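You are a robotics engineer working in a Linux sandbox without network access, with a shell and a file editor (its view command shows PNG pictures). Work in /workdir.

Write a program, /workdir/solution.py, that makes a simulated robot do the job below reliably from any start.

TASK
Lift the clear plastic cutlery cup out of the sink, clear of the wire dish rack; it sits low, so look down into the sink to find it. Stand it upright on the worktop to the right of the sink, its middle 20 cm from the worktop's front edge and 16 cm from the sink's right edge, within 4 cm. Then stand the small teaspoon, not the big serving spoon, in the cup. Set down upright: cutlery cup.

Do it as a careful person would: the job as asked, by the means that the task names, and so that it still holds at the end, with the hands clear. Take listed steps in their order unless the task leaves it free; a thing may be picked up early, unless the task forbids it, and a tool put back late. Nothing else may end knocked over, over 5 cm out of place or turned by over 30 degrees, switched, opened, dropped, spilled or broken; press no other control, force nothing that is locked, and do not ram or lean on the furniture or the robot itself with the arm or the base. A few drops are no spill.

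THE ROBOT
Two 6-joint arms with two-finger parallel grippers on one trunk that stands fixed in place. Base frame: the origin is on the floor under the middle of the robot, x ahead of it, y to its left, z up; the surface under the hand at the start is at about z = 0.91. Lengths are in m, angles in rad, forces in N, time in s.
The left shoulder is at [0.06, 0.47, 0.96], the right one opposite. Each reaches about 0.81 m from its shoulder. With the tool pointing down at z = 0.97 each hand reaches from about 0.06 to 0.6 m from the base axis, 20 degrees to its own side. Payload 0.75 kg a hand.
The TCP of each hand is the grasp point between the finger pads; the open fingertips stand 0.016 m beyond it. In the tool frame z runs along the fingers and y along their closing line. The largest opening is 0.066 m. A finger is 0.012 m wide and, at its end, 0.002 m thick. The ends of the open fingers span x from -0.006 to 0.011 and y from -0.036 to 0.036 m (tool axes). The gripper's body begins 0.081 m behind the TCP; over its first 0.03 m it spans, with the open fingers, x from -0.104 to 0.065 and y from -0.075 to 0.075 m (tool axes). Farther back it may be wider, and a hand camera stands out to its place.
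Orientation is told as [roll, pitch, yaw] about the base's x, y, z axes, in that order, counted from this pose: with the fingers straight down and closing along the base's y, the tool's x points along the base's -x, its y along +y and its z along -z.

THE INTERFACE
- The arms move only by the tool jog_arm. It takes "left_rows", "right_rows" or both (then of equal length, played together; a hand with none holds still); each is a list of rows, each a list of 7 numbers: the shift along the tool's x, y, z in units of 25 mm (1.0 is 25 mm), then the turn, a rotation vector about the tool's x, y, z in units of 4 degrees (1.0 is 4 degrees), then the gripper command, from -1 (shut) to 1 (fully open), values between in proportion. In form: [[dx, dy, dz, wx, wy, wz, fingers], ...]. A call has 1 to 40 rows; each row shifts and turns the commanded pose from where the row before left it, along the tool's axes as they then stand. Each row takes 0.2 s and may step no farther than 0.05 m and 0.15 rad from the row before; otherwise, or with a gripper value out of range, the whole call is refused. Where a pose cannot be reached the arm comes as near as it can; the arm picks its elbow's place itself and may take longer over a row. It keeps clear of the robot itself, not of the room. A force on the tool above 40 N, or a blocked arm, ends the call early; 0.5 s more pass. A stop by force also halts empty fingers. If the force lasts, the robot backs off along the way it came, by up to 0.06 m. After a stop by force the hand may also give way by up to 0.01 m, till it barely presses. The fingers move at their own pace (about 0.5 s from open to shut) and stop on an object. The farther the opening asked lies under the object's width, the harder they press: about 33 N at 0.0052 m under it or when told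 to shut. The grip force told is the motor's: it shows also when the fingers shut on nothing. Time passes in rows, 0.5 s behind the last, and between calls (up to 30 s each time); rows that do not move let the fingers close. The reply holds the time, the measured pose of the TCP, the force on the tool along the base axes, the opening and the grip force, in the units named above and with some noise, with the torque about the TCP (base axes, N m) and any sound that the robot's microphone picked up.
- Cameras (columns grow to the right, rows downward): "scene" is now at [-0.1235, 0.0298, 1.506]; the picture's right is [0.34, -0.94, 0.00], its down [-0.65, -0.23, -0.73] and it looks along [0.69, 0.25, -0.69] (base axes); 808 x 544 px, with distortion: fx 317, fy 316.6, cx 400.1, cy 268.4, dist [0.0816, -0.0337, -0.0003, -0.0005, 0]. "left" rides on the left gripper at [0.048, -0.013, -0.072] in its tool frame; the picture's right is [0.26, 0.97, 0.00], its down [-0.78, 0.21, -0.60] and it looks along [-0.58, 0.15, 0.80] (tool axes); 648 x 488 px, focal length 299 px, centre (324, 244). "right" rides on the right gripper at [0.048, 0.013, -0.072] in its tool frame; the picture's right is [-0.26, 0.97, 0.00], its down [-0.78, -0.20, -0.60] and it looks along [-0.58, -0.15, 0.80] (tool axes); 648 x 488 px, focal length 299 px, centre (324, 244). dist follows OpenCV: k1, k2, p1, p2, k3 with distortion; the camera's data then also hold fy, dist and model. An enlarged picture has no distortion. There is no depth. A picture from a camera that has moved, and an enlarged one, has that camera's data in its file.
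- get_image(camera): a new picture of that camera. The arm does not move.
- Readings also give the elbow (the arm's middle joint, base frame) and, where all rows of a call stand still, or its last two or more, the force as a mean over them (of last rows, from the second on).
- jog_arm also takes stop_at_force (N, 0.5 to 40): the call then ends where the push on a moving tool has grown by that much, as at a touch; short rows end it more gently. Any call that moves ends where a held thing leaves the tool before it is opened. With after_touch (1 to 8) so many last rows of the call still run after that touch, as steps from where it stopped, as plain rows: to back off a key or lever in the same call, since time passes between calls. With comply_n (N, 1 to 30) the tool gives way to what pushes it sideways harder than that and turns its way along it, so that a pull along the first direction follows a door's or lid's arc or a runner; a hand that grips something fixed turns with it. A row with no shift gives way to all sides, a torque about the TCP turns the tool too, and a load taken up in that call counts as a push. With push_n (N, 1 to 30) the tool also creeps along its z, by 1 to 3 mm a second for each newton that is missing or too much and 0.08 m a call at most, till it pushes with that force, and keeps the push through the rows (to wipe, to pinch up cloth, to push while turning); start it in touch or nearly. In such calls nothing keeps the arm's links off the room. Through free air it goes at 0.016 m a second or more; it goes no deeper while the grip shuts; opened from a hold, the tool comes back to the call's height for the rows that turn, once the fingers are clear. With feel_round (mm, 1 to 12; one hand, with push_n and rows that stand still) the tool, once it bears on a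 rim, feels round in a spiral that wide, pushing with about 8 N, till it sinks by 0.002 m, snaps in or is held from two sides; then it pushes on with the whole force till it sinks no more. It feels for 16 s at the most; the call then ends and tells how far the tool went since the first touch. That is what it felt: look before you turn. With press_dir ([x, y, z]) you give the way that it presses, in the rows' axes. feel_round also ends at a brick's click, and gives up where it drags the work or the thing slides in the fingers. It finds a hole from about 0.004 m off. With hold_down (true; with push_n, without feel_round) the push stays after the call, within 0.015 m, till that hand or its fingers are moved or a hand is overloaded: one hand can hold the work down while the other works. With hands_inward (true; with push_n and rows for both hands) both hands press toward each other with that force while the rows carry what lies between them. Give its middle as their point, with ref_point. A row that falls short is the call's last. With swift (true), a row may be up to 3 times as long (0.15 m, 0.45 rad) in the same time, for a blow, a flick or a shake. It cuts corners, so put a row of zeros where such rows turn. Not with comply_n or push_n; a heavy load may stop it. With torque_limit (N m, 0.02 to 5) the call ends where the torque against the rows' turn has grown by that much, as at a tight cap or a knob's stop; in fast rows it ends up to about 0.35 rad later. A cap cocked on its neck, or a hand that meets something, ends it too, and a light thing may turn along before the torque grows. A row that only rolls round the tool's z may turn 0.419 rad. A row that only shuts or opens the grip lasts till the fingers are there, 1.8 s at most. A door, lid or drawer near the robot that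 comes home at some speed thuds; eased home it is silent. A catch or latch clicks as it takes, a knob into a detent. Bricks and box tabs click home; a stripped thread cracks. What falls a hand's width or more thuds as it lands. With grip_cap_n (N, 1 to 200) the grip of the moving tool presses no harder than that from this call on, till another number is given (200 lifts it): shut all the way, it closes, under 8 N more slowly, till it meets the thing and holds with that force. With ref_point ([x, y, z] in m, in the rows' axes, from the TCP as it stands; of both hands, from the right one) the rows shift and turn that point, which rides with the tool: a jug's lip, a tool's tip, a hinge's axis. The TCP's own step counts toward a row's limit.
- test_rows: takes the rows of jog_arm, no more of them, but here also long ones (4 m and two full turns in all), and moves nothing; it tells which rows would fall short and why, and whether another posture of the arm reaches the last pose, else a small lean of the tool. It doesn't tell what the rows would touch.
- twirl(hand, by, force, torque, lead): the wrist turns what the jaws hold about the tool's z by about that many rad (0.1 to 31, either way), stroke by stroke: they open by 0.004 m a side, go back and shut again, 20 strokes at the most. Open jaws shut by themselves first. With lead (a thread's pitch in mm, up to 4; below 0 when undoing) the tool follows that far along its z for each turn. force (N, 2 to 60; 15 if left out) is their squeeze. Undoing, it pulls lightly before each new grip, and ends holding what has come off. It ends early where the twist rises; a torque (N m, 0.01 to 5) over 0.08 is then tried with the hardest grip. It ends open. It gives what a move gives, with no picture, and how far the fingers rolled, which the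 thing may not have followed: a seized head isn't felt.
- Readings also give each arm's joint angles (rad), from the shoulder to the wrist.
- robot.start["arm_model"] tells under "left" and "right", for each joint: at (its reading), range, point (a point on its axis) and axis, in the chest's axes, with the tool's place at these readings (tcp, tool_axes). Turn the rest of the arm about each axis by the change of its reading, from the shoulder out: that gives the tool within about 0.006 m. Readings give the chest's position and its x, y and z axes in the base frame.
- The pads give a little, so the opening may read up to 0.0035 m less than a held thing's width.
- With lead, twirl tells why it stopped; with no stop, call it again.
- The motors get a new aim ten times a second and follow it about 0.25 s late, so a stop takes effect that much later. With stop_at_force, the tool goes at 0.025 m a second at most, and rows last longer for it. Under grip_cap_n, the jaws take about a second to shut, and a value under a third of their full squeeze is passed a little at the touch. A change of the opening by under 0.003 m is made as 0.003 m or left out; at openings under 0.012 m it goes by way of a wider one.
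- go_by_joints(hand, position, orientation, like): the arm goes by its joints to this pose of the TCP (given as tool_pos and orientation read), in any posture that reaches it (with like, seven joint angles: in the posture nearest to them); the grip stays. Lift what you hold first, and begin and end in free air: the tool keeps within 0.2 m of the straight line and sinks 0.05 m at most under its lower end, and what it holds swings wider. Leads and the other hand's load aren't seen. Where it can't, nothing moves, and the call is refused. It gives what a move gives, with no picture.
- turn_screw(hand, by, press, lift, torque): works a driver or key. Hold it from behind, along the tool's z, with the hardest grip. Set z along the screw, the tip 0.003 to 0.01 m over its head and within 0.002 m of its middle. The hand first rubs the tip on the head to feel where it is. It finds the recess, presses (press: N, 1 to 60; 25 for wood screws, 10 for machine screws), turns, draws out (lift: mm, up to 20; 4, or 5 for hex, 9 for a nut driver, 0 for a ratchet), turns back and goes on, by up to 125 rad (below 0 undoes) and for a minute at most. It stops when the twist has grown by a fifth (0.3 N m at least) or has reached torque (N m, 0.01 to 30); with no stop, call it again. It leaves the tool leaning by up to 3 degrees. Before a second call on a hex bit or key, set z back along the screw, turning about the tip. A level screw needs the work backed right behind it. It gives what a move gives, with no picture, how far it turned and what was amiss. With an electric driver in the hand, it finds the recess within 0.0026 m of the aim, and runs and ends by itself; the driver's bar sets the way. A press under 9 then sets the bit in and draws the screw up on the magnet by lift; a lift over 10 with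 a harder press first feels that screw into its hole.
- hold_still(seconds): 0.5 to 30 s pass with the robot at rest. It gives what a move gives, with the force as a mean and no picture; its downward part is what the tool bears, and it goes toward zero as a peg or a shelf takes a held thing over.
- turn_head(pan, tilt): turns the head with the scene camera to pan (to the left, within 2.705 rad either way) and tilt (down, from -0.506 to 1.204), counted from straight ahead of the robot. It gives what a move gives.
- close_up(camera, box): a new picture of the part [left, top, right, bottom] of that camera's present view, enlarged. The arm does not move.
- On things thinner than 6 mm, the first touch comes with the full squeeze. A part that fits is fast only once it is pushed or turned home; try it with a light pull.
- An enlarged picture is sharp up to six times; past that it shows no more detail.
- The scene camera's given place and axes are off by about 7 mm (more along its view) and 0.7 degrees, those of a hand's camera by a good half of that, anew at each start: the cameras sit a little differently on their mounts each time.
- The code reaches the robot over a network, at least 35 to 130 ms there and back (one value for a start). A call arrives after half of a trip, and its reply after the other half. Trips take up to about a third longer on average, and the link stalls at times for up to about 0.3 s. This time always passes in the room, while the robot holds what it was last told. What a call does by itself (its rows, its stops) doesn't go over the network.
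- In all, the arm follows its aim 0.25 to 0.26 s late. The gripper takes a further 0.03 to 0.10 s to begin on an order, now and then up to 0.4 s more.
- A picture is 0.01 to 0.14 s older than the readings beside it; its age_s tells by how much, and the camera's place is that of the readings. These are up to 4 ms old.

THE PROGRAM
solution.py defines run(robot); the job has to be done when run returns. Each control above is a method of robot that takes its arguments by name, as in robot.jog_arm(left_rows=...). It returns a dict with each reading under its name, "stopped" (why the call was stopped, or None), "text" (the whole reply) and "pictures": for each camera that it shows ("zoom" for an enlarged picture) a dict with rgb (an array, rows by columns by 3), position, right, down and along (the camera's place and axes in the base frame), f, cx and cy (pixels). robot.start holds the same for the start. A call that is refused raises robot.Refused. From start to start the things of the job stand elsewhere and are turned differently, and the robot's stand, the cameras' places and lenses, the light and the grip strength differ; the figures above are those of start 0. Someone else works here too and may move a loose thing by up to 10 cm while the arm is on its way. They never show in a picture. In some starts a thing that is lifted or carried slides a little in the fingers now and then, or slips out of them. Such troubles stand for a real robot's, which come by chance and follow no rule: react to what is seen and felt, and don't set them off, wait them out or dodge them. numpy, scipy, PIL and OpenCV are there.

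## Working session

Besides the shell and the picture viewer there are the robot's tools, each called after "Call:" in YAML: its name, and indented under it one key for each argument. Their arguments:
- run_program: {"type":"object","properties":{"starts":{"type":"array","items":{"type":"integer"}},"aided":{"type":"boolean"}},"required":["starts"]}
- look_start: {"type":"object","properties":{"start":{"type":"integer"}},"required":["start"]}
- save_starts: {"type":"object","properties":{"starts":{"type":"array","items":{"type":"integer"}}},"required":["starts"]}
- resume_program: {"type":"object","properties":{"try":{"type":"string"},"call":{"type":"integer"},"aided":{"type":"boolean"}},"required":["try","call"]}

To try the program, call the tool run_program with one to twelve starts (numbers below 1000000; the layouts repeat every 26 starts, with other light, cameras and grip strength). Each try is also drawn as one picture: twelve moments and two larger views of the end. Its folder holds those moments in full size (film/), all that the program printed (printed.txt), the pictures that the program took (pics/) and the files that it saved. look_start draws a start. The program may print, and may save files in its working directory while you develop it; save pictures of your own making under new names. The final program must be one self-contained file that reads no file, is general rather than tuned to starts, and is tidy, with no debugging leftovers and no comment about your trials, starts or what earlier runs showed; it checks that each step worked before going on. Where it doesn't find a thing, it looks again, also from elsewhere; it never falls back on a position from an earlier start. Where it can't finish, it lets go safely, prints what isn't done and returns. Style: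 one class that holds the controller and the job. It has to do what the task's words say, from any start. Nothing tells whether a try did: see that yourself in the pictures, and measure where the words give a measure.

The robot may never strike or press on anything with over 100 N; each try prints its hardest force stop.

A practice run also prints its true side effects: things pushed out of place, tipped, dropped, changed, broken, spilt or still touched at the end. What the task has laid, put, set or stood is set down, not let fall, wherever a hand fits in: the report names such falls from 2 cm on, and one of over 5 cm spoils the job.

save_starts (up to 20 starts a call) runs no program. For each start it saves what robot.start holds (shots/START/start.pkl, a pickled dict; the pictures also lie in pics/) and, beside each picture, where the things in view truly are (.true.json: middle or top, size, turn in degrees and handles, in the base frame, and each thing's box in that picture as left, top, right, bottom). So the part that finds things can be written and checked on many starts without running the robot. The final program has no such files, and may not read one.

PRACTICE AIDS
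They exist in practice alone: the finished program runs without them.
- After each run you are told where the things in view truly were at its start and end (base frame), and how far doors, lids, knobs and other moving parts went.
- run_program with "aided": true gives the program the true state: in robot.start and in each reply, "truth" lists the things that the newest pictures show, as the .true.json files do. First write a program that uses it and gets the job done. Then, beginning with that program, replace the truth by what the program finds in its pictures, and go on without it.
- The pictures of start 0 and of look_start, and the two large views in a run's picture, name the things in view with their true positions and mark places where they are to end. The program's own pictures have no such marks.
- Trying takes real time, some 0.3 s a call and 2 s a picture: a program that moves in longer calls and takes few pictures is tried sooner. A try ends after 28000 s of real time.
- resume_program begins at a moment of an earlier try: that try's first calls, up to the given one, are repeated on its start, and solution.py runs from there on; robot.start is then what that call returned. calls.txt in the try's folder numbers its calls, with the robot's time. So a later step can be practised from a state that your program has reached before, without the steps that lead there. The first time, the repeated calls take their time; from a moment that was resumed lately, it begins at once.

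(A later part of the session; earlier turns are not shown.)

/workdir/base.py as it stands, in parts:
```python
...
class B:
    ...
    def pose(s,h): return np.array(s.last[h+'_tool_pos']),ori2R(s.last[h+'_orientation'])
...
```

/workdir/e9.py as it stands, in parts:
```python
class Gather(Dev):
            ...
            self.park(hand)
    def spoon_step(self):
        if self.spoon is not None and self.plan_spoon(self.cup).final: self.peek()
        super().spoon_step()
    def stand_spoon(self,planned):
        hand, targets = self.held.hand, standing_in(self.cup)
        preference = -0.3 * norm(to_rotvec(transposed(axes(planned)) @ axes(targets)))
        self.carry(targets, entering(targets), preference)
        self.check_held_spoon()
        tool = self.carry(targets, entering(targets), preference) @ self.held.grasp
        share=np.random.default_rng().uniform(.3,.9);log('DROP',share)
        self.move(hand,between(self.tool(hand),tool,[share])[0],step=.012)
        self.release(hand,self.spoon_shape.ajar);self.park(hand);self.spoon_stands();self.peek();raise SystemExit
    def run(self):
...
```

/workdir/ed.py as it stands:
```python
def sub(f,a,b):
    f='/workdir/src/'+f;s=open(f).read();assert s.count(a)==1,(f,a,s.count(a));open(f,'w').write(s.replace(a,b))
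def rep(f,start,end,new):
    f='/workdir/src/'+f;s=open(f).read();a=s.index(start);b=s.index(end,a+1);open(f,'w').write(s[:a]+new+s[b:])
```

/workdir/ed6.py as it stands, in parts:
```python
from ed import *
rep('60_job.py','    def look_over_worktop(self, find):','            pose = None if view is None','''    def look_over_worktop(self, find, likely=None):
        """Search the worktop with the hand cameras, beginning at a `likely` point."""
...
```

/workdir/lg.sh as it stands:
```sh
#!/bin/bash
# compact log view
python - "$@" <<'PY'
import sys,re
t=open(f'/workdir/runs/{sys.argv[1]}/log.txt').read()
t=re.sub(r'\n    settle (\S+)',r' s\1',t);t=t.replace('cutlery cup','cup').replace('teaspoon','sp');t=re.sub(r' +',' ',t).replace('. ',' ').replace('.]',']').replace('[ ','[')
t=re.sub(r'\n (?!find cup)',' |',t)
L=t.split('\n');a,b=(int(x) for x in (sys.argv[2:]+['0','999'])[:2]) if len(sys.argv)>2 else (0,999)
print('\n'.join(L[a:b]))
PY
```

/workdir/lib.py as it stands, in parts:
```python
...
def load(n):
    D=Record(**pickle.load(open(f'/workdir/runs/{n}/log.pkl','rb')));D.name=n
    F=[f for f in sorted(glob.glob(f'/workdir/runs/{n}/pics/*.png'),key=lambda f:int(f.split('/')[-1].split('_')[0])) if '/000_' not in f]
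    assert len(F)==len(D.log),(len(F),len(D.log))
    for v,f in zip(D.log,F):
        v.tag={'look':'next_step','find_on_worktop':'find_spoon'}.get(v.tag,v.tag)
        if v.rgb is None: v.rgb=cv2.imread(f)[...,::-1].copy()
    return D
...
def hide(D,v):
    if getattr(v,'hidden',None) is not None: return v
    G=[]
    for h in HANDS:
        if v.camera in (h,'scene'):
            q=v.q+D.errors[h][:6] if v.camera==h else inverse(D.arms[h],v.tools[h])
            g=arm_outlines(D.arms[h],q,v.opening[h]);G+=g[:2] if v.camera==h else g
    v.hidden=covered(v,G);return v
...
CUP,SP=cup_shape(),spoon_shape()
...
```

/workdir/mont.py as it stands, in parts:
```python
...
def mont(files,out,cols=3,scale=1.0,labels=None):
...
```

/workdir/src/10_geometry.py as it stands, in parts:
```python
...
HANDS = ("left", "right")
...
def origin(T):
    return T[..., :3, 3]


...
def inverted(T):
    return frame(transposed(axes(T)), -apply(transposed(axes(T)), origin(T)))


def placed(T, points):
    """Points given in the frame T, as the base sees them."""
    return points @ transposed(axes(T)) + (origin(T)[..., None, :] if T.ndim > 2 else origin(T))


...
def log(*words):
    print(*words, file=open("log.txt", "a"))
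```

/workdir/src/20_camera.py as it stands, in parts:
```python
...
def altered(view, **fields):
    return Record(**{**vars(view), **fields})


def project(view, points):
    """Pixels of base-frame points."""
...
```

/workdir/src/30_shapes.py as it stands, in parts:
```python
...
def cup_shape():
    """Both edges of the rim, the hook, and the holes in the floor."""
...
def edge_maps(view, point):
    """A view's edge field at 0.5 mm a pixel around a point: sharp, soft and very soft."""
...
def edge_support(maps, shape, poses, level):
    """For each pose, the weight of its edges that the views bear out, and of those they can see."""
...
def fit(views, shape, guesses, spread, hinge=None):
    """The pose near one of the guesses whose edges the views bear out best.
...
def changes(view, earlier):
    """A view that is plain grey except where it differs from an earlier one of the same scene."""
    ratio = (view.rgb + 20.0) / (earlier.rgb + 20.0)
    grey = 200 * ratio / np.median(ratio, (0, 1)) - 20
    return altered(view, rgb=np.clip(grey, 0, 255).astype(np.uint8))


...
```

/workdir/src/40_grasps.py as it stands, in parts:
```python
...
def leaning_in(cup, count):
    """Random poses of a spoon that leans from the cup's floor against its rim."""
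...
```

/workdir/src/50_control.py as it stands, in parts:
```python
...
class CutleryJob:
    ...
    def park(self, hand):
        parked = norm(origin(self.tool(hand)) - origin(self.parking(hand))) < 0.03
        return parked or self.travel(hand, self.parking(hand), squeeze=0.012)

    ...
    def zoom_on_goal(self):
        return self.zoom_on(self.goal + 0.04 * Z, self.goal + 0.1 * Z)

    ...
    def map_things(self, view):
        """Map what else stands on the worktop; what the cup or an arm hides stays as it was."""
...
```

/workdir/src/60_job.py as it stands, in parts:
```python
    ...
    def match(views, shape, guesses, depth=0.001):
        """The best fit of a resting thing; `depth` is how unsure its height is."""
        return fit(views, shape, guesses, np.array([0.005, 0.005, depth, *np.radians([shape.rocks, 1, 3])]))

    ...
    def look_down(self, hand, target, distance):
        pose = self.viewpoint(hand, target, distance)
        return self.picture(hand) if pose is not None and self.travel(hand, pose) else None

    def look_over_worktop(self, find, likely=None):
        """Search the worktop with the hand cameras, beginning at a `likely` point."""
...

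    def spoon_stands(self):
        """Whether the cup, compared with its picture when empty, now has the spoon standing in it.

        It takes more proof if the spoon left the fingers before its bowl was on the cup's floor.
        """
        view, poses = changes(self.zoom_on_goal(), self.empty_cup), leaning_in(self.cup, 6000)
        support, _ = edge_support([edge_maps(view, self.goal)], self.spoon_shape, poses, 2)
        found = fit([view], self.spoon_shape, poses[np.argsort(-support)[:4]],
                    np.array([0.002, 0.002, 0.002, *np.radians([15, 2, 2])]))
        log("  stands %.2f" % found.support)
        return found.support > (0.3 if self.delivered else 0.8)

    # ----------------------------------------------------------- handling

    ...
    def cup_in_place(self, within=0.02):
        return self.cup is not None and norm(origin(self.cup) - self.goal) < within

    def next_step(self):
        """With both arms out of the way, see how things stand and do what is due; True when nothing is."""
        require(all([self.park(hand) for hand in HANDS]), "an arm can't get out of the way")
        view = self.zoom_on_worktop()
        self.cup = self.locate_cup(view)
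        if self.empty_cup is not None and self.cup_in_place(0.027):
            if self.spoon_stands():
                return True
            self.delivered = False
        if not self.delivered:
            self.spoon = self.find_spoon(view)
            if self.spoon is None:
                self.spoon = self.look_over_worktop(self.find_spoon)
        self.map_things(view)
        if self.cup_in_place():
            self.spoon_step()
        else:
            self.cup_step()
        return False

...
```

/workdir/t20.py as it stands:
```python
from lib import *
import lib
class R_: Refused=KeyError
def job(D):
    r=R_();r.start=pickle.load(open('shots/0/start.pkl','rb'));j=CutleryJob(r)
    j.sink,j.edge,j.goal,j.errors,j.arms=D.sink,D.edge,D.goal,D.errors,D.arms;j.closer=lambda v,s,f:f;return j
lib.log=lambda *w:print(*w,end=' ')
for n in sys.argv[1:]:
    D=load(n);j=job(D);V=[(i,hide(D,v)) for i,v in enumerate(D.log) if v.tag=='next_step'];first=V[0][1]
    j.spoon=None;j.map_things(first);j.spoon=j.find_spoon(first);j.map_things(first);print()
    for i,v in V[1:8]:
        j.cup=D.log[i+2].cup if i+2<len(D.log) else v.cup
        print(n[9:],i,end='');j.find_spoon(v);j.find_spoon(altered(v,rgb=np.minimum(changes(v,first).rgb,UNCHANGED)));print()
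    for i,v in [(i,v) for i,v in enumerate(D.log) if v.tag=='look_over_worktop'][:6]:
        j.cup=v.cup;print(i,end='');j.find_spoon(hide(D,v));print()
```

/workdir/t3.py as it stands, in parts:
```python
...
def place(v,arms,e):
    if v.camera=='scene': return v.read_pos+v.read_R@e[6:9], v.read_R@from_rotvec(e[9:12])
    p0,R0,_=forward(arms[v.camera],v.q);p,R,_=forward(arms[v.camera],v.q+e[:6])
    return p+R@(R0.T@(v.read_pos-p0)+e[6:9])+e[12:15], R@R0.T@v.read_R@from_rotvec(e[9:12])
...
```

```bash
cd /workdir && cat lib.py | head -30; cat p1.py; cat mont.py; for s in 419 421 425 426 430 434 436 438; do echo == $s; ./lg.sh 030_start$s | tail -8 | cut -c1-300; done
```

```text
import glob,json,pickle,time,sys
exec(''.join(open(f).read() for f in sorted(glob.glob('/workdir/src/*.py'))))
from mont import mont
np.set_printoptions(suppress=True,linewidth=200,precision=3)
def load(n):
    D=Record(**pickle.load(open(f'/workdir/runs/{n}/log.pkl','rb')));D.name=n
    F=[f for f in sorted(glob.glob(f'/workdir/runs/{n}/pics/*.png'),key=lambda f:int(f.split('/')[-1].split('_')[0])) if '/000_' not in f]
    assert len(F)==len(D.log),(len(F),len(D.log))
    for v,f in zip(D.log,F):
        v.tag={'look':'next_step','find_on_worktop':'find_spoon'}.get(v.tag,v.tag)
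        if v.rgb is None: v.rgb=cv2.imread(f)[...,::-1].copy()
    return D
def tr(v,name):
    for t in v.truth:
        if t['name']==name and 'centre' in t: return t
def cup_true(v):
    t=tr(v,'cutlery cup')
    if t is None: return None
    return frame(turn(Z,np.radians(t['yaw']+90)),[*t['centre'][:2],t['foot_top_z'][0]])@frame(np.eye(3),[0,0.009,0])
def spoon_true(v):
    t=tr(v,'teaspoon')
    return None if t is None else frame(turn(Z,np.radians(t['yaw'])),[*t['centre'][:2],TOP])
def ortho(v,T,half=0.075,step=0.00025,lines=True):
    g=plane_grid(T,(-half,-half),(half+step/2,half+step/2),step)
    im=rectify(v,g)[0][::-1,::-1,::-1].astype(np.uint8).copy()
    if lines:
        n=round(0.01/step);c=len(im)//2
        for t in range(c%n,len(im),n): im[t,::4]=(0,0,255);im[::4,t]=(0,0,255)
        im[c]=(0,0,255);im[:,c]=(0,0,255)
    return im
# offline planner test on all layouts
import glob,json,pickle,time
exec(''.join(open(f).read() for f in sorted(glob.glob('src/*.py'))))
np.set_printoptions(suppress=True,linewidth=200,precision=3)
class R_: Refused=KeyError
def setup(s):
    r=R_();r.start=pickle.load(open(f'shots/{s}/start.pkl','rb'));j=CutleryJob(r);T={}
    for f in glob.glob(f'shots/{s}/pics/*.true.json'):
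        for t in json.load(open(f))['things']:
            if 'centre' in t: T[t['name']]=t
    st=(np.array(T['cutlery cup']['centre'])-[0.468,0.162,0.709])*[1,1,0]
    j.sink=frame(np.eye(3),st+[0.369,0.075,TOP]);j.edge=-0.119;j.goal=st+[.45,-.087,TOP]
    g=plane_grid(j.sink,*WORK_AREA,0.002)-st
    j.things=np.minimum(np.minimum(norm(g[...,:2]-[.61,-.23])-.045,norm(g[...,:2]-[.68,-.26])-.05),norm(g[...,:2]-[.65,-.41])-.09)
    j.overview=Record(pose=frame(np.eye(3),[-.12,0,1.5]))
    j.cup=frame(turn(Z,np.radians(-5)),st+[.467,.169,.655]);sp=T['teaspoon'];j.spoon=frame(turn(Z,np.radians(sp['yaw'])),[*sp['centre'][:2],TOP])
    return j,st
def show(p,G,st,kind):
    g=G.poses[p.grasp]
    return '%s %.2f L%.0f %s>%s %.0f'%(p.hand[0],p.ease,np.degrees(np.arcsin(g[0 if kind=='s' or G.walls[p.grasp]==0 else 1,2])),(G.alongs[p.grasp].item(),round(np.degrees(np.arcsin(g[1,2])))) if kind=='s' else G.walls[p.grasp],(origin(p.target)-st)[:2].round(2),np.degrees(heading(axes(p.target)[:,0])))
if __name__=='__main__':
  for s in range(26):
    j,st=setup(s);t=time.time();o=[]
    p=j.plan_spoon(frame(np.eye(3),j.goal))
    if not p.final: o.append('SP '+show(p,j.spoon_grasps,st,'s'));j.spoon=p.target
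    for k in range(3):
        p=j.plan_cup();o.append('C '+show(p,j.cup_grasps,st,'c'));j.cup=p.target
        if norm(origin(j.cup)-j.goal)<1e-3: break
    p=j.plan_spoon(j.cup);o.append('IN '+show(p,j.spoon_grasps,st,'s')+' side%.2f '%abs(p.target[:3,1]@unit(j.goal-[-.12,0,1.5]))+str(p.final))
    print(s,st[:2].round(2),'%.1fs'%(time.time()-t),' | '.join(o))
import sys,cv2,numpy as np
def mont(files,out,cols=3,scale=1.0,labels=None):
    ims=[]
    for i,f in enumerate(files):
        im=cv2.imread(f) if isinstance(f,str) else f.copy()
        if scale!=1: im=cv2.resize(im,None,fx=scale,fy=scale,interpolation=cv2.INTER_AREA if scale<1 else cv2.INTER_CUBIC)
        l=labels[i] if labels else (f[-28:] if isinstance(f,str) else str(i))
        cv2.putText(im,l,(4,16),0,0.5,(0,0,255),2)
        ims.append(im)
    h=max(i.shape[0] for i in ims); w=max(i.shape[1] for i in ims)
    rows=(len(ims)+cols-1)//cols
    M=np.zeros((rows*h,cols*w,3),np.uint8)
    for i,im in enumerate(ims):
        M[(i//cols)*h:(i//cols)*h+im.shape[0],(i%cols)*w:(i%cols)*w+im.shape[1]]=im
    cv2.imwrite(out,M)
if __name__=='__main__':
    mont(sys.argv[4:],sys.argv[1],int(sys.argv[2]),float(sys.argv[3]))
== 419
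 find cup scene 0.62 [0.452 0.117 0.909] 11 |find sp scene 1.38 0.01 [0.334 -0.02 0.91 ] 101
SPOON right 0.53 True 8 [[0.259, 0.0, -0.966], [-0.04, 0.0, 0.018]] [0.452 0.126 0.986] t 181 |hover 1.47 1.00 [-2 1 1 -14 -1 -0] s0.0 s0.4 s0.1 s-0.4 s1.2 s2.8 s4.3 |table [-1.4 -2.1 1.1] |shut 0.0071
STOPPED stopped in row 5 (right hand): the held thing left the tool; the commanded pose is now the measured one
SETBACK the sp did not come up
 find cup scene 0.62 [0.452 0.117 0.91 ] 11 |stands 0.06 |find sp scene 1.32 0.01 [0.34 -0.022 0.91 ] 94
SPOON right 0.50 True 9 [[0.259, 0.0, -0.966], [-0.047, 0.0, 0.016]] [0.452 0.125 0.986] t 246 |hover 1.59 0.59 [-1 -2 0 -1 0 2] s-0.2 s0.8 s1.4 s1.1 s1.6 s2.5 s4.0 |table [0.3 -0.1 0.3] |shut 0.0074 |carry 0.71 65 |cup below 0.59 0.93 [0 0 -0 0 1 -0] |held spoon 0.93 0.80 [4 0 -11 4 12 -0] |carry 0
DROP 0.4979048320742678 |stands 0.90

== 421
 find cup scene 0.52 [0.449 0.011 0.91 ] 84 |find sp scene 1.44 0.03 [0.332 -0.061 0.91 ] -39
SPOON left 0.73 True 10 [[0.5, 0.0, -0.866], [-0.044, 0.0, 0.018]] [0.447 -0.006 0.983] t 206 |hover 1.25 1.00 [0 2 -1 -0 -1 1] s-0.3 s0.1 s-1.5 s-1.0 s-0.1 s0.2 s1.9 s3.3 |table [0.2 1.5 0.6] |shut 0.0073
STOPPED stopped in row 3 (left hand): the held thing left the tool; the commanded pose is now the measured one
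SETBACK the sp did not come up
 find cup scene 0.52 [0.449 0.011 0.91 ] 84 |stands 0.06 |find sp scene 1.43 0.03 [0.325 -0.052 0.91 ] -40
SPOON left 0.68 True 11 [[0.5, 0.0, -0.866], [-0.05, 0.0, 0.015]] [0.448 0.002 0.986] t 273 |hover 1.43 0.62 [-2 1 -0 -1 -0 0] s-0.4 s-0.8 s-0.5 s0.6 s2.3 s3.7 |table [3.1 0.1 1.8] |shut 0.0073 |carry 0.92 48 |cup below 0.49 0.90 [0 -1 -1 1 -0 0] |held spoon 1.02 0.80 [0 1 -1 2 0 0] |carry 0.93 48
DROP 0.7956725068440587 |stands 0.94

== 425
 find cup scene 0.46 [0.546 0.111 0.911] 87 |find sp scene 1.20 0.00 [0.388 -0.08 0.911] -61
CUP left 0.91 True 44 [0.501 0.074 0.91 ] t 295 |hover 0.55 0.69 [3 -4 -0 1 -1 -1] |shut 0.0013 |held cup 0.38 0.86 [-2 -5 -3 -0 2 1] |carry 1.00 0 |held cup 0.38 1.00 [2 -12 -7 -2 1 0] |carry 0.97 0 s0.4 s0.5 s0.4 s-0.6 s-0.8 s0.8 s0.0 s-0.6 s-1.3 s-0.8 s-0.2 s0.3 s1.9 s1.4 s3.5 |down [0.6 3.1 -10.
 find cup scene 0.50 [0.484 0.078 0.91 ] 70 |stands 0.58 |find sp scene 1.21 0.00 [0.388 -0.08 0.91 ] -61
SPOON right 0.57 False 70 [[0.0, 0.0, -1.0], [0.009, 0.0, 0.016]] [0.485 -0.176 0.91 ] t 349 |hover 1.17 0.80 [-0 4 -0 7 0 -2] s1.5 s1.2 s1.3 s1.4 s2.9 s3.8 s5.8 |table [2 0.5 0.3] |shut 0.0038 |carry 0.66 0 s0.3 s-0.3 s-0.9 s-1.5 s-0.5 s-0.3 s1.2 |down [-1.1 3.1 -0.4]
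 find cup scene 0.51 [0.483 0.078 0.911] 70 |stands 0.58 |find sp scene 1.36 0.02 [0.48 -0.173 0.91 ] -2
SPOON right 0.57 True 8 [[0.259, 0.0, -0.966], [-0.04, 0.0, 0.018]] [0.488 0.094 0.983] t 434 |hover 1.40 1.00 [3 1 -0 -13 -0 0] s0.1 s0.6 s-1.2 s-1.0 s0.0 s1.3 s2.9 |table [2.4 0.8 1 ] |shut 0.0070 |carry 0.66 36 |cup below 0.47 0.90 [0 -1 0 1 0 0] |held spoon 1.19 0.79 [6 -4 2 -88 3 4] |carry 0.61
DROP 0.5577121327545271 |stands 0.85

== 426
 find cup scene 0.27 [0.597 -0.042 0.91 ] 3 |find sp scene 1.34 0.06 [0.435 -0.072 0.91 ] -29 |sink 0.77 0.75 [0.574 0.373 0.656]
CUP left 0.51 False 14 [0.441 0.056 0.91 ] t 121 |hover 0.77 0.84 [-0 -0 -0 1 0 -1] |shut 0.0013 |held cup 0.57 1.13 [-0 0 -5 -0 1 0] |carry 0.95 0 |held cup 0.45 1.06 [7 -2 -15 0 -3 0] |carry 0.65 0 s-0.4 s-0.7 s-1.4 s0.9 s1.2 s1.1 s2.6 |down [1.7 1.3 2.3]
 find cup scene 0.57 [0.43 0.05 0.913] 30 |find sp scene 1.33 0.06 [0.435 -0.072 0.91 ] -29
CUP left 0.91 True 46 [0.551 0.115 0.91 ] t 169 |hover 0.62 0.75 [4 -2 0 1 -1 -1] |shut 0.0015 |held cup 0.46 1.04 [-1 -4 2 -1 1 1] |carry 1.00 0 |held cup 0.50 0.92 [-1 3 3 0 1 -1] |carry 1.00 0 s0.4 s1.5 s1.5 s1.5 s3.6 s2.2 s3.7 s4.3 |down [-0.5 -2.5 -0.3]
 find cup scene 0.54 [0.548 0.112 0.911] 60 |find sp scene 1.34 0.06 [0.434 -0.072 0.91 ] -29
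SPOON left 0.65 True 11 [[0.5, 0.0, -0.866], [-0.05, 0.0, 0.015]] [0.569 0.1 0.98 ] t 249 |hover 1.44 0.71 [-0 -1 -1 -5 0 -1] s0.3 s-0.3 s0.1 s0.5 s0.7 s2.6 s3.1 s4.0 |table [0.2 -2.3 2.7] |shut 0.0073 |carry 0.95 6 |cup below 0.52 0.90 [0 -1 1 1 1 1] |spoon hidden |carry 0.95 6
DROP 0.6291017510407901 |stands 0.58

== 430
edges -0.143 [-0.12 -0.119 -0.119 -0.119 -0.12 -0.118]
goal [0.4525 0.1131 0.91 ] t 50
 find cup scene 0.27 [0.505 -0.044 0.91 ] 2 |find sp scene 1.04 0.02 [0.301 -0.143 0.911] 60 |sink 0.72 0.70 [0.476 0.371 0.658]
CUP left 0.98 True 12 [0.453 0.113 0.91 ] t 68 |hover 0.75 0.79 [-0 -1 -1 1 0 -1] |shut 0.0012 |held cup 0.53 1.11 [1 3 1 -0 -1 0] |carry 1.00 0 |held cup 0.40 1.01 [0 -1 -1 -0 1 0] |carry 1.00 0 s-0.0 s-0.0 s0.6 s1.8 s1.3 s1.9 s2.0 s3.6 s5.1 |down [0.8 1.1 1.5]
 find cup scene 0.52 [0.451 0.113 0.911] 10 |find sp scene 1.04 0.02 [0.301 -0.143 0.911] 60
SPOON right 0.53 True 8 [[0.259, 0.0, -0.966], [-0.04, 0.0, 0.018]] [0.452 0.122 0.986] t 153 |hover 1.10 1.00 [-2 -3 1 -2 -1 3] s0.1 s-0.9 s-2.0 s-2.0 s-0.5 s1.2 s2.7 |table [2.5 0.4 1.2] |shut 0.0073 |carry 0.61 65 |cup below 0.54 0.91 [1 -0 1 0 1 0] |held spoon 0.97 0.81 [2 0 0 4 -2 -0] |carry 0.
DROP 0.3182929942385763 |stands 0.54

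== 434
 find cup scene 0.26 [0.592 -0.128 0.91 ] -5 |find sp scene 1.00 0.00 [0.493 -0.231 0.912] -60 |sink 0.74 0.73 [0.572 0.272 0.655]
CUP left 0.52 False 14 [0.439 0.074 0.91 ] t 177 |hover 0.74 0.74 [-0 -1 0 1 0 -0] |shut 0.0010 |held cup 0.46 1.04 [1 -2 2 -0 0 1] |carry 1.00 0 |held cup 0.56 1.03 [2 -1 -3 -1 0 -0] |carry 1.00 0 s1.0 s0.4 s2.1 s2.4 s1.1 s1.0 s2.1 s3.1 s4.0 s5.9 |down [-1.8 1.1 -2.4]
 find cup scene 0.58 [0.435 0.074 0.911] 0 |find sp scene 0.97 0.00 [0.493 -0.231 0.912] -60
CUP left 0.83 True 50 [0.549 0.013 0.91 ] t 228 |hover 0.58 0.62 [2 -0 -0 0 -0 -1] |shut 0.0013 |held cup 0.46 0.89 [-2 2 3 1 2 1] |carry 1.00 0 |held cup 0.42 0.58 [1 -4 -2 -2 -0 0] |carry 1.00 0 s0.3 s-0.2 s-1.7 s-1.9 s-2.6 s-1.7 s-0.4 s1.3 s2.1 |down [2.6 0.6 -2.6]
 find cup scene 0.43 [0.552 0.013 0.909] 70 |find sp scene 0.97 0.00 [0.493 -0.231 0.912] -60
SPOON right 0.57 True 8 [[0.259, 0.0, -0.966], [-0.04, 0.0, 0.018]] [0.557 0.029 0.983] t 314 |hover 0.89 1.00 [2 1 1 -10 -1 -3] s0.6 s-0.5 s-0.2 s-0.2 s1.3 s2.8 s3.7 |table [-1.8 1 -0.1] |shut 0.0073 |carry 0.74 36 |cup below 0.48 0.90 [-1 -0 -1 0 -0 0] |held spoon 1.20 0.81 [5 1 -0 9 -1 1] |carry 
DROP 0.49455203995767455 |stands 1.12

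== 436
CUP left 0.83 True 50 [0.543 0.013 0.91 ] t 130 |hover 0.53 0.47 [62 55 1 -0 -0 -4]
SETBACK the cup is no longer where it was
 find cup scene 0.65 [0.488 0.124 0.911] -3 |find sp scene 1.41 0.02 [0.467 -0.159 0.91 ] 77
CUP left 0.81 True 24 [0.543 0.013 0.91 ] t 152 |hover 0.62 0.69 [3 0 2 -0 1 0] |shut 0.0012 |held cup 0.60 0.58 [-2 -2 4 -1 0 0] |carry 1.00 0 |held cup 0.56 0.69 [2 -1 2 -0 -1 0] |carry 1.00 0 s-0.1 s-2.1 s-0.1 s-0.2 s-1.3 s0.8 s1.8 s3.9 |down [0.4 -0.7 2 ]
 find cup scene 0.61 [0.543 0.011 0.912] -28 |find sp scene 1.39 0.03 [0.468 -0.159 0.91 ] 77
SPOON right 0.69 True 10 [[0.5, 0.0, -0.866], [-0.044, 0.0, 0.018]] [0.547 0.018 0.986] t 236 |hover 1.31 1.00 [-4 2 1 -2 -0 1] s-0.7 s-0.1 s-0.4 s-0.2 s-0.2 s-0.6 s1.2 s2.4 s3.9 |table [-1.6 -2.6 -0.4] |shut 0.0074 |carry 0.90 66 |cup below 0.58 0.93 [1 0 1 -0 1 -0] |held spoon 0.87 0.84 [7 -1 -3 1
DROP 0.38419371584855044 |stands 0.44

== 438
SETBACK no arm can take the cup to its place
 find cup scene 0.40 [0.613 0.014 0.911] -21 |find sp scene 1.55 0.01 [0.516 -0.202 0.91 ] -23
SETBACK no arm can take the cup to its place
 find cup scene 0.40 [0.613 0.014 0.911] -21 |find sp scene 1.55 0.01 [0.516 -0.202 0.911] -23
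SETBACK no arm can take the cup to its place
 find cup scene 0.40 [0.613 0.014 0.911] -21 |find sp scene 1.55 0.01 [0.516 -0.202 0.91 ] -23
SETBACK no arm can take the cup to its place
```

```bash
cd /workdir && cat > t37.py <<'E'
exec(open('t20.py').read().split('lib.log=')[0])
ims=[];L=[]
for s in (419,421,425,426,430,434,436):
    D=load('030_start%d'%s);P=[(i,v) for i,v in enumerate(D.log) if v.tag=='peek']
    print(s,[(i,v.camera[0]) for i,v in P])
    for i,v in P[-4:]:
        c=project(v,placed(v.cup,CUP.middle)).astype(int)
        im=np.pad(v.rgb[...,::-1],((150,150),(150,150),(0,0)))[c[1]+20:c[1]+280,c[0]+20:c[0]+280]
        ims.append(im);L.append('%d %d %s'%(s,i,v.camera))
mont(ims,'v.png',7,1,L)
E
python t37.py
```

```text
419 [(27, 'l'), (28, 'l'), (29, 'r'), (30, 'r'), (37, 'l'), (38, 'l'), (39, 'r'), (40, 'r'), (45, 'l'), (46, 'l'), (47, 'r'), (48, 'r')]
421 [(31, 'l'), (32, 'l'), (33, 'r'), (34, 'r'), (41, 'l'), (42, 'l'), (43, 'r'), (44, 'r'), (49, 'l'), (50, 'l'), (51, 'r'), (52, 'r')]
425 [(31, 'l'), (32, 'l'), (33, 'r'), (34, 'r'), (55, 'l'), (56, 'l'), (57, 'r'), (58, 'r'), (63, 'l'), (64, 'l'), (65, 'r'), (66, 'r')]
426 [(35, 'l'), (36, 'l'), (37, 'r'), (38, 'r'), (43, 'l'), (44, 'l'), (45, 'r'), (46, 'r')]
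430 [(23, 'l'), (24, 'l'), (25, 'r'), (26, 'r'), (31, 'l'), (32, 'l'), (33, 'r'), (34, 'r')]
434 [(38, 'l'), (39, 'l'), (40, 'r'), (41, 'r'), (46, 'l'), (47, 'l'), (48, 'r'), (49, 'r')]
436 [(35, 'l'), (36, 'l'), (37, 'r'), (38, 'r'), (43, 'l'), (44, 'l'), (45, 'r'), (46, 'r')]
```

View /workdir/v.png

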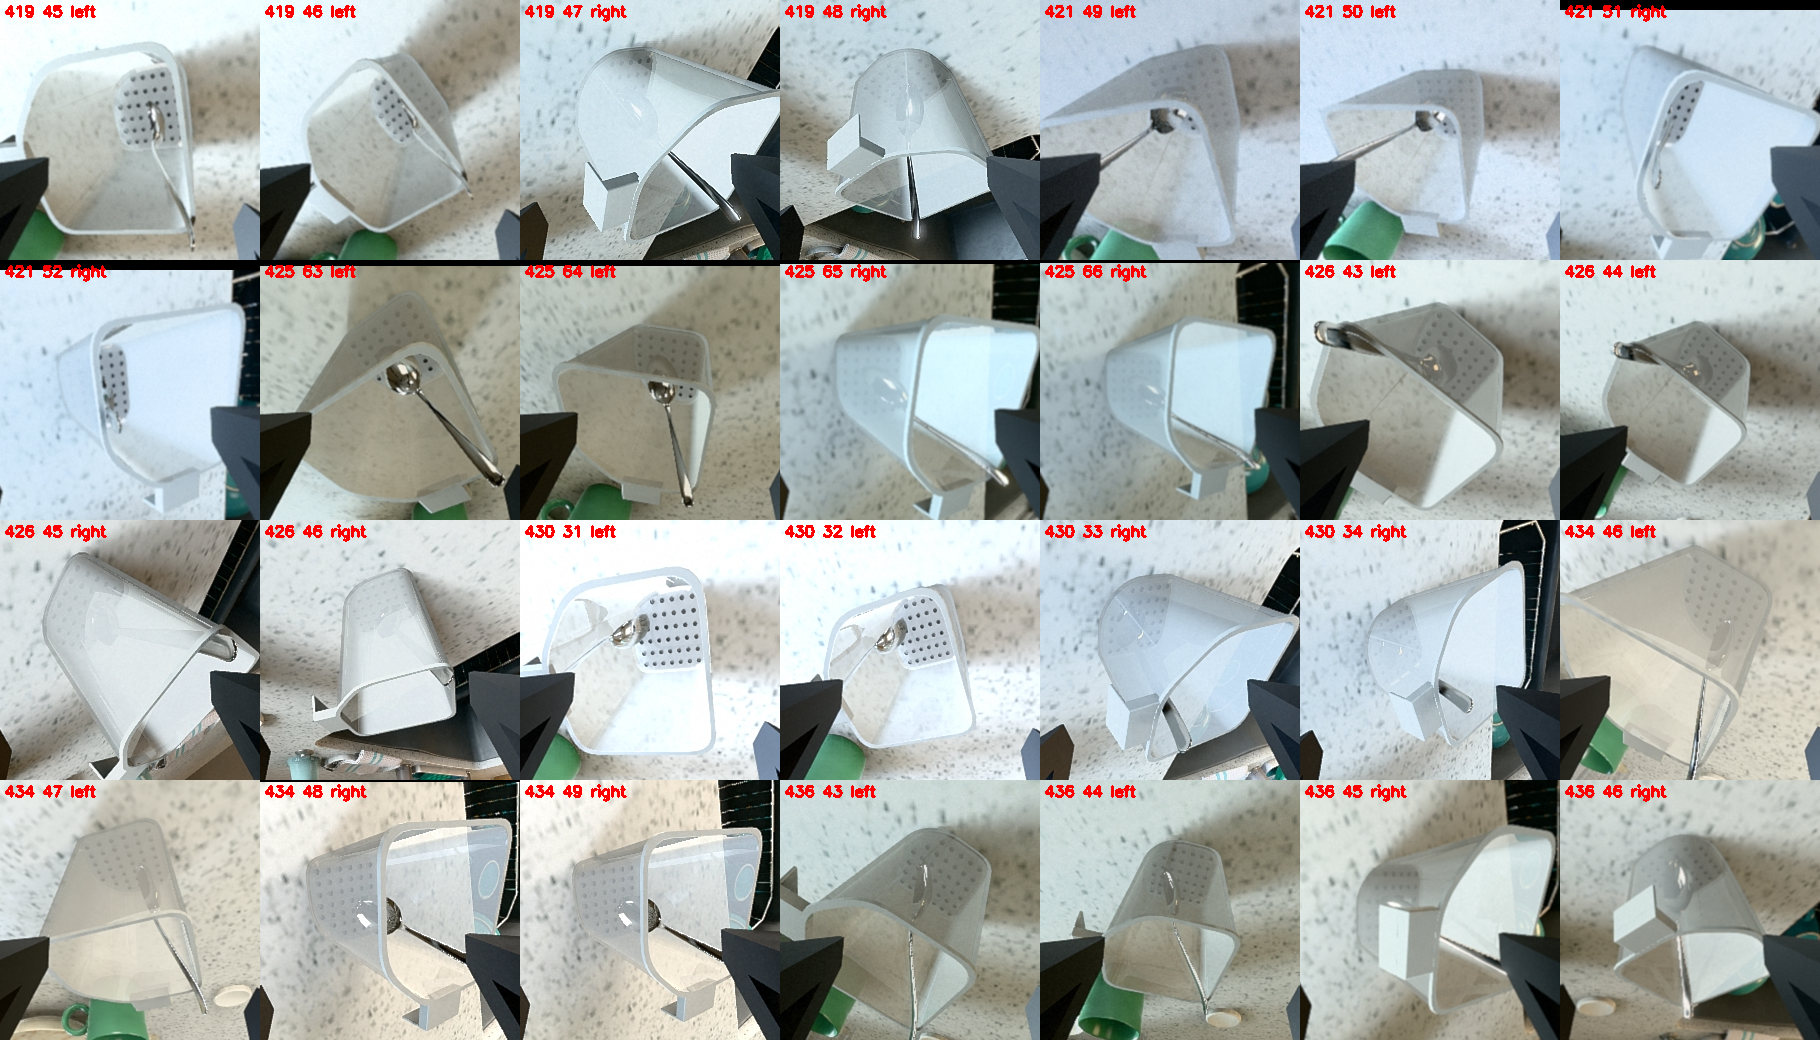

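```bash
cd /workdir && cat > t38.py <<'E'
exec(open('t20.py').read().split('lib.log=')[0])
SPR=np.array([0.002, 0.002, 0.002, *np.radians([15, 2, 2])])
def look(views,cup,shape=SP):
    poses=leaning_in(cup,6000)
    support,_=edge_support([edge_maps(v,origin(cup)) for v in views],shape,poses,2)
    return fit(views,shape,poses[np.argsort(-support)[:4]],SPR)
for s in (419,421,425,426,430,434,436):
    D=load('030_start%d'%s);j=job(D);P=[(i,hide(D,v)) for i,v in enumerate(D.log) if v.tag=='peek']
    for k in range(0,len(P),4):
        o=[];V=[]
        for i,v in P[k:k+4]:
            c=j.match([v],CUP,[v.cup])
            w=altered(v,pose=v.cup@inverted(c.pose)@v.pose);V.append(w)
            f=look([w],v.cup);o.append('%s c%.2f s%.2f v%.2f'%(v.camera[0],c.quality,f.support,f.visible))
        print(s,'POS' if k==len(P)-4 else 'neg',' | '.join(o),'|| %.2f %.2f'%(look([V[0],V[2]],v.cup).support,look([V[1],V[3]],v.cup).support),flush=True)
E
time python t38.py
```

```text
419 neg l c0.59 s0.58 v1.00 | l c0.57 s0.59 v1.00 | r c0.51 s0.37 v1.00 | r c0.52 s0.41 v0.69 || 0.79 0.63
419 neg l c0.57 s0.60 v1.00 | l c0.57 s0.59 v1.00 | r c0.51 s0.41 v1.00 | r c0.52 s0.42 v0.68 || 0.72 0.87
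419 POS l c0.52 s0.66 v1.00 | l c0.55 s0.67 v1.00 | r c0.47 s0.90 v1.00 | r c0.48 s0.76 v1.00 || 1.50 1.31
421 neg l c0.50 s0.43 v1.00 | l c0.47 s0.40 v1.00 | r c0.41 s0.72 v1.00 | r c0.48 s0.70 v1.00 || 0.74 0.76
421 neg l c0.49 s0.44 v0.98 | l c0.47 s0.40 v1.00 | r c0.43 s0.68 v1.00 | r c0.48 s0.69 v1.00 || 0.70 0.76
421 POS l c0.48 s0.94 v1.00 | l c0.44 s0.97 v1.00 | r c0.43 s0.68 v1.00 | r c0.45 s0.74 v1.00 || 1.10 1.23
425 neg l c0.07 s0.61 v1.00 | l c0.08 s0.43 v1.00 | r c0.16 s0.83 v1.00 | r c0.16 s0.90 v1.00 || 0.88 0.90
425 neg l c0.52 s0.55 v1.00 | l c0.52 s0.53 v1.00 | r c0.44 s0.79 v1.00 | r c0.50 s0.80 v1.00 || 0.92 1.00
425 POS l c0.43 s1.26 v1.00 | l c0.47 s0.98 v1.00 | r c0.42 s0.73 v1.00 | r c0.45 s0.78 v1.00 || 1.59 1.51
426 neg l c0.59 s0.87 v1.00 | l c0.58 s0.84 v1.00 | r c0.48 s0.60 v0.99 | r c0.55 s0.66 v0.92 || 0.93 0.86
426 POS l c0.53 s0.86 v1.00 | l c0.52 s0.90 v1.00 | r c0.46 s0.55 v1.00 | r c0.55 s0.59 v0.92 || 1.10 1.14
430 neg l c0.59 s0.53 v1.00 | l c0.53 s0.52 v1.00 | r c0.47 s0.33 v1.00 | r c0.45 s0.65 v1.00 || 0.52 0.70
430 POS l c0.58 s0.84 v1.00 | l c0.51 s0.81 v1.00 | r c0.46 s0.47 v1.00 | r c0.45 s0.40 v0.99 || 0.78 0.81
434 neg l c0.55 s0.36 v1.00 | l c0.58 s0.38 v1.00 | r c0.53 s0.47 v1.00 | r c0.54 s0.53 v1.00 || 0.63 0.71
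434 POS l c0.51 s0.87 v1.00 | l c0.54 s0.93 v1.00 | r c0.53 s0.88 v0.75 | r c0.52 s0.86 v0.75 || 1.68 1.71
436 neg l c0.57 s0.54 v1.00 | l c0.61 s0.43 v0.96 | r c0.47 s0.64 v1.00 | r c0.54 s0.64 v1.00 || 0.79 0.85
436 POS l c0.51 s0.47 v1.00 | l c0.56 s0.66 v1.00 | r c0.45 s0.64 v0.71 | r c0.47 s0.74 v1.00 || 1.06 1.21
real	2m17.817s
user	2m25.109s
sys	0m8.918s
```

```bash
cd /workdir && grep -o "stands [0-9.-]*" runs/*/log.txt | awk -F'[/ ]' '{a[$2]=a[$2]" "$NF} END{for(k in a) print k,a[k]}' | sort | awk 'NF>2' | cut -c1-120; cat > t39.py <<'E'
exec(open('t20.py').read().split('lib.log=')[0])
SPR=np.array([0.002, 0.002, 0.002, *np.radians([15, 2, 2])])
def look(views,cup,shape=SP):
    poses=leaning_in(cup,6000)
    support,_=edge_support([edge_maps(v,origin(cup)) for v in views],shape,poses,2)
    return fit(views,shape,poses[np.argsort(-support)[:4]],SPR)
def each(views,pose): return [edge_support([edge_maps(v,origin(pose))],SP,pose[None],0)[0][0] for v in views]
for s in (419,421,425,426,430,434,436):
    D=load('030_start%d'%s);j=job(D);P=[(i,hide(D,v)) for i,v in enumerate(D.log) if v.tag=='peek']
    e=[v for v in D.log if v.tag=='spoon_step'][-1];n=[v for v in D.log if v.tag=='spoon_stands'][-1]
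    sc=changes(hide(D,n),e)
    for k in (len(P)-8,len(P)-4):
        V=[]
        for i,v in P[k:k+4]:
            c=j.match([v],CUP,[v.cup]);V.append(altered(v,pose=v.cup@inverted(c.pose)@v.pose))
        o=[]
        for W in ([sc,V[1]],[sc,V[3]],[sc,V[1],V[3]]):
            f=look(W,v.cup);o.append('%.2f %s'%(f.support,np.round(each(W,f.pose),2)))
        print(s,'POS' if k==len(P)-4 else 'neg',' | '.join(o),flush=True)
E
time python t39.py
```

```text
010_start57  0.06 0.78
011_start59  0.07 0.08 0.57
011_start68  0.03 0.88
012_start86  0.07 0.85
013_start112  0.07 0.40
013_start83  0.06 0.26 0.24 0.28 0.25 0.27 0.26
013_start92  0.04 0.05 0.06 0.04 0.04 0.04 0.03 0.05
013_start95  0.02 0.04 0.94
013_start99  0.35 0.61
014_start167  0.02 1.11
018_start292  0.49 0.51 0.51 0.57 0.57 0.61 0.60 0.61
018_start300  0.08 0.06 0.71
018_start305  0.04 0.89
019_start317  0.08 0.75
019_start321  0.05 0.80
019_start322  0.04 0.03 0.04 0.03 0.02 0.04 0.04 1.22
023_start394  0.08 0.07 0.07 0.08 0.07 1.00
025_start419  0.09 0.08 0.65
025_start422  0.05 0.42
027_start430  0.04 0.05 0.04 0.05 0.04 0.04 0.04 0.04 0.04 0.06 0.04 0.05 0.05 0.04 0.04 0.04 0.04 0.05 0.05 0.04 0.05 0
030_start419  0.06 0.90
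030_start421  0.06 0.94
030_start425  0.58 0.58 0.85
419 neg 0.99 [0.83 0.16] | 1.03 [0.85 0.18] | 1.10 [0.82 0.23 0.06]
419 POS 1.39 [0.87 0.5 ] | 1.66 [0.91 0.74] | 2.09 [0.91 0.45 0.73]
421 neg 0.86 [0.85 0.01] | 1.23 [0.53 0.69] | 1.28 [0.54 0.08 0.67]
421 POS 1.06 [0.44 0.62] | 1.14 [0.56 0.57] | 1.58 [0.43 0.46 0.68]
425 neg 0.89 [0.84 0.04] | 1.27 [0.83 0.42] | 1.29 [0.92 0.09 0.28]
425 POS 1.69 [0.81 0.88] | 1.43 [0.84 0.59] | 2.04 [0.65 0.79 0.61]
426 neg 1.00 [0.36 0.64] | 0.74 [0.35 0.38] | 1.13 [0.21 0.34 0.59]
426 POS 1.43 [0.5  0.92] | 0.69 [0.35 0.35] | 1.61 [0.5  0.91 0.2 ]
430 neg 0.57 [0.07 0.51] | 0.65 [0.42 0.23] | 0.65 [0.01 0.15 0.5 ]
430 POS 0.92 [0.46 0.47] | 0.83 [0.48 0.34] | 1.26 [0.46 0.45 0.35]
434 neg 1.10 [1.05 0.05] | 1.22 [1.08 0.12] | 1.15 [ 1.1  -0.06  0.11]
434 POS 2.06 [1.08 0.97] | 1.86 [1.09 0.77] | 2.71 [1.03 0.95 0.74]
436 neg 0.68 [0.4  0.28] | 0.74 [0.49 0.25] | 0.77 [0.4  0.2  0.16]
436 POS 0.89 [0.43 0.46] | 1.16 [0.43 0.73] | 1.45 [0.39 0.42 0.65]
real	1m46.609s
user	1m50.044s
sys	0m6.968s
```

```bash
cd /workdir && cat > t40.py <<'E'
exec(open('t20.py').read().split('lib.log=')[0])
SPR=np.array([0.002, 0.002, 0.002, *np.radians([15, 2, 2])])
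def look(views,cup,shape=SP):
    poses=leaning_in(cup,6000);maps=[edge_maps(v,origin(cup)) for v in views]
    each=lambda P,l:np.array([edge_support([m],shape,P,l)[0] for m in maps])
    S=each(poses,2);o=[]
    for key in (S.sum(0),S.min(0)):
        P=np.array([fit(views,shape,[p],SPR).pose for p in poses[np.argsort(-key)[:4]]]);E=each(P,0)
        o.append('%.2f %.2f'%(E[:,E.sum(0).argmax()].min(),E.min(0).max()))
    return ' | '.join(o)
for s in (419,421,425,426,430,434,436):
    D=load('030_start%d'%s);j=job(D);P=[(i,hide(D,v)) for i,v in enumerate(D.log) if v.tag=='peek']
    e=[v for v in D.log if v.tag=='spoon_step'][-1];n=[v for v in D.log if v.tag=='spoon_stands'][-1]
    sc=changes(hide(D,n),e)
    for k in (len(P)-8,len(P)-4):
        V=[]
        for i,v in P[k:k+4]:
            c=j.match([v],CUP,[v.cup]);V.append(altered(v,pose=v.cup@inverted(c.pose)@v.pose))
        print(s,'POS' if k==len(P)-4 else 'neg',look([sc,V[1],V[3]],v.cup),'||',look([sc,V[0],V[2]],v.cup),flush=True)
E
time python t40.py
```

```text
419 neg 0.06 0.26 | 0.26 0.26 || 0.01 0.04 | 0.19 0.19
419 POS 0.45 0.46 | 0.45 0.45 || 0.61 0.61 | 0.60 0.60
421 neg 0.08 0.11 | 0.18 0.19 || 0.09 0.09 | 0.12 0.17
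421 POS 0.42 0.44 | 0.46 0.46 || 0.42 0.43 | 0.43 0.43
425 neg 0.09 0.09 | 0.07 0.19 || 0.05 0.06 | 0.14 0.24
425 POS 0.61 0.61 | 0.61 0.61 || 0.38 0.39 | 0.38 0.47
426 neg 0.16 0.16 | 0.19 0.19 || 0.07 0.07 | 0.08 0.08
426 POS 0.20 0.25 | 0.19 0.22 || 0.21 0.21 | 0.21 0.21
430 neg 0.01 0.06 | 0.05 0.09 || 0.08 0.08 | 0.08 0.08
430 POS 0.35 0.35 | 0.35 0.35 || 0.26 0.26 | 0.26 0.26
434 neg -0.06 -0.06 | -0.05 0.09 || -0.03 -0.03 | -0.04 0.04
434 POS 0.74 0.74 | 0.74 0.74 || 0.80 0.80 | 0.80 0.80
436 neg 0.18 0.21 | 0.17 0.21 || 0.18 0.22 | 0.20 0.22
436 POS 0.38 0.38 | 0.37 0.38 || 0.32 0.35 | 0.35 0.35
real	2m44.800s
user	2m47.174s
sys	0m7.925s
```

```bash
cd /workdir && cp -r src old/src5 && python - <<'E'
from ed import *
rep('60_job.py','    def spoon_stands(self):','    # ----------------------------------------------------------- handling','''    def look_into_cup(self):
        """Each hand's view of the cup, set right by the cup itself; none from a hand that doesn't see it."""
        views = []
        for hand in HANDS:
            view = self.look_down(hand, placed(self.cup, self.cup_shape.middle), 0.28)
            self.park(hand)
            cup = None if view is None else self.match([view], self.cup_shape, [self.cup])
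            if cup is not None and cup.quality > self.cup_shape.sure:
                views.append(altered(view, pose=self.cup @ inverted(cup.pose) @ view.pose))
        return views

    def spoon_stands(self, hand_views=()):
        """Whether the cup, compared with its picture when empty, now has the spoon standing in it.

        It takes more proof if the spoon left the fingers before its bowl was on the cup's floor,
        unless views from the hands show it in the same place.
        """
        shape, poses = self.spoon_shape, leaning_in(self.cup, 6000)
        views = [changes(self.zoom_on_goal(), self.empty_cup), *hand_views]
        maps = [edge_maps(view, self.goal) for view in views]
        found = fit(views, shape, poses[np.argsort(-edge_support(maps, shape, poses, 2)[0])[:4]],
                    np.array([0.002, 0.002, 0.002, *np.radians([15, 2, 2])]))
        least = min(edge_support([m], shape, found.pose[None], 0)[0][0] for m in maps)
        log("  stands %.2f %.2f" % (found.support, least), len(views))
        return least > (0.2 if hand_views else 0.3 if self.delivered else 0.8)

''')
sub('60_job.py','''        if self.empty_cup is not None and self.cup_in_place(0.027):
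            if self.spoon_stands():
''','''        tried = self.empty_cup is not None and self.cup_in_place(0.027)
        if tried:
            if self.spoon_stands():
''')
sub('60_job.py','''                self.spoon = self.look_over_worktop(self.find_spoon)
        self.map_things(view)''','''                self.spoon = self.look_over_worktop(self.find_spoon)
            if tried and self.spoon is None and self.spoon_stands(self.look_into_cup()):
                return True
        self.map_things(view)''')
E
ls runs | tail -25; cat runs/029_start445/printed.txt; grep -n -i "left the tool\|close_up" runs/029_start445/calls.txt | cut -c1-160 | tail -40
```

```text
027_start430
027_start437
028_start424
028_start430
028_start437
029_start442
029_start443
029_start444
029_start445
029_start446
029_start447
029_start448
029_start449
029_start450
029_start451
029_start452
029_start453
030_start419
030_start421
030_start425
030_start426
030_start430
030_start434
030_start436
030_start438
Setback: the teaspoon did not come up
Setback: the teaspoon did not go into the cup
Done: the cutlery cup stands in its place with the teaspoon in it.
33:33 62.5 s close_up
34:34 65.8 s close_up
35:35 70.3 s close_up
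69:69 118.6 s close_up
70:70 121.6 s close_up
71:71 125.6 s close_up
89:89 156.0 s close_up
93:93 161.3 s close_up
112:112 182.8 s close_up
113:113 186.1 s close_up
114:114 190.6 s close_up
115:115 191.4 s close_up
140:140 225.0 s close_up
141:141 228.4 s close_up
142:142 232.7 s close_up
156:156 250.8 s close_up
160:160 254.9 s close_up
181:181 278.2 s close_up
182:182 281.3 s close_up
183:183 281.7 s close_up
184:184 286.5 s close_up
185:185 287.3 s close_up
204:204 316.3 s close_up
211:211 330.5 s close_up
212:212 333.9 s close_up
213:213 334.4 s close_up
214:214 339.6 s close_up
231:231 385.8 s close_up
245:245 407.1 s close_up
249:249 411.9 s close_up
270:270 435.6 s close_up
271:271 438.8 s close_up
272:272 443.0 s close_up
281:281 464.9 s close_up
291:291 489.9 s close_up
304:304 509.3 s close_up
308:308 514.0 s close_up
323:323 532.4 s close_up
324:324 535.3 s close_up
325:325 535.7 s close_up
```

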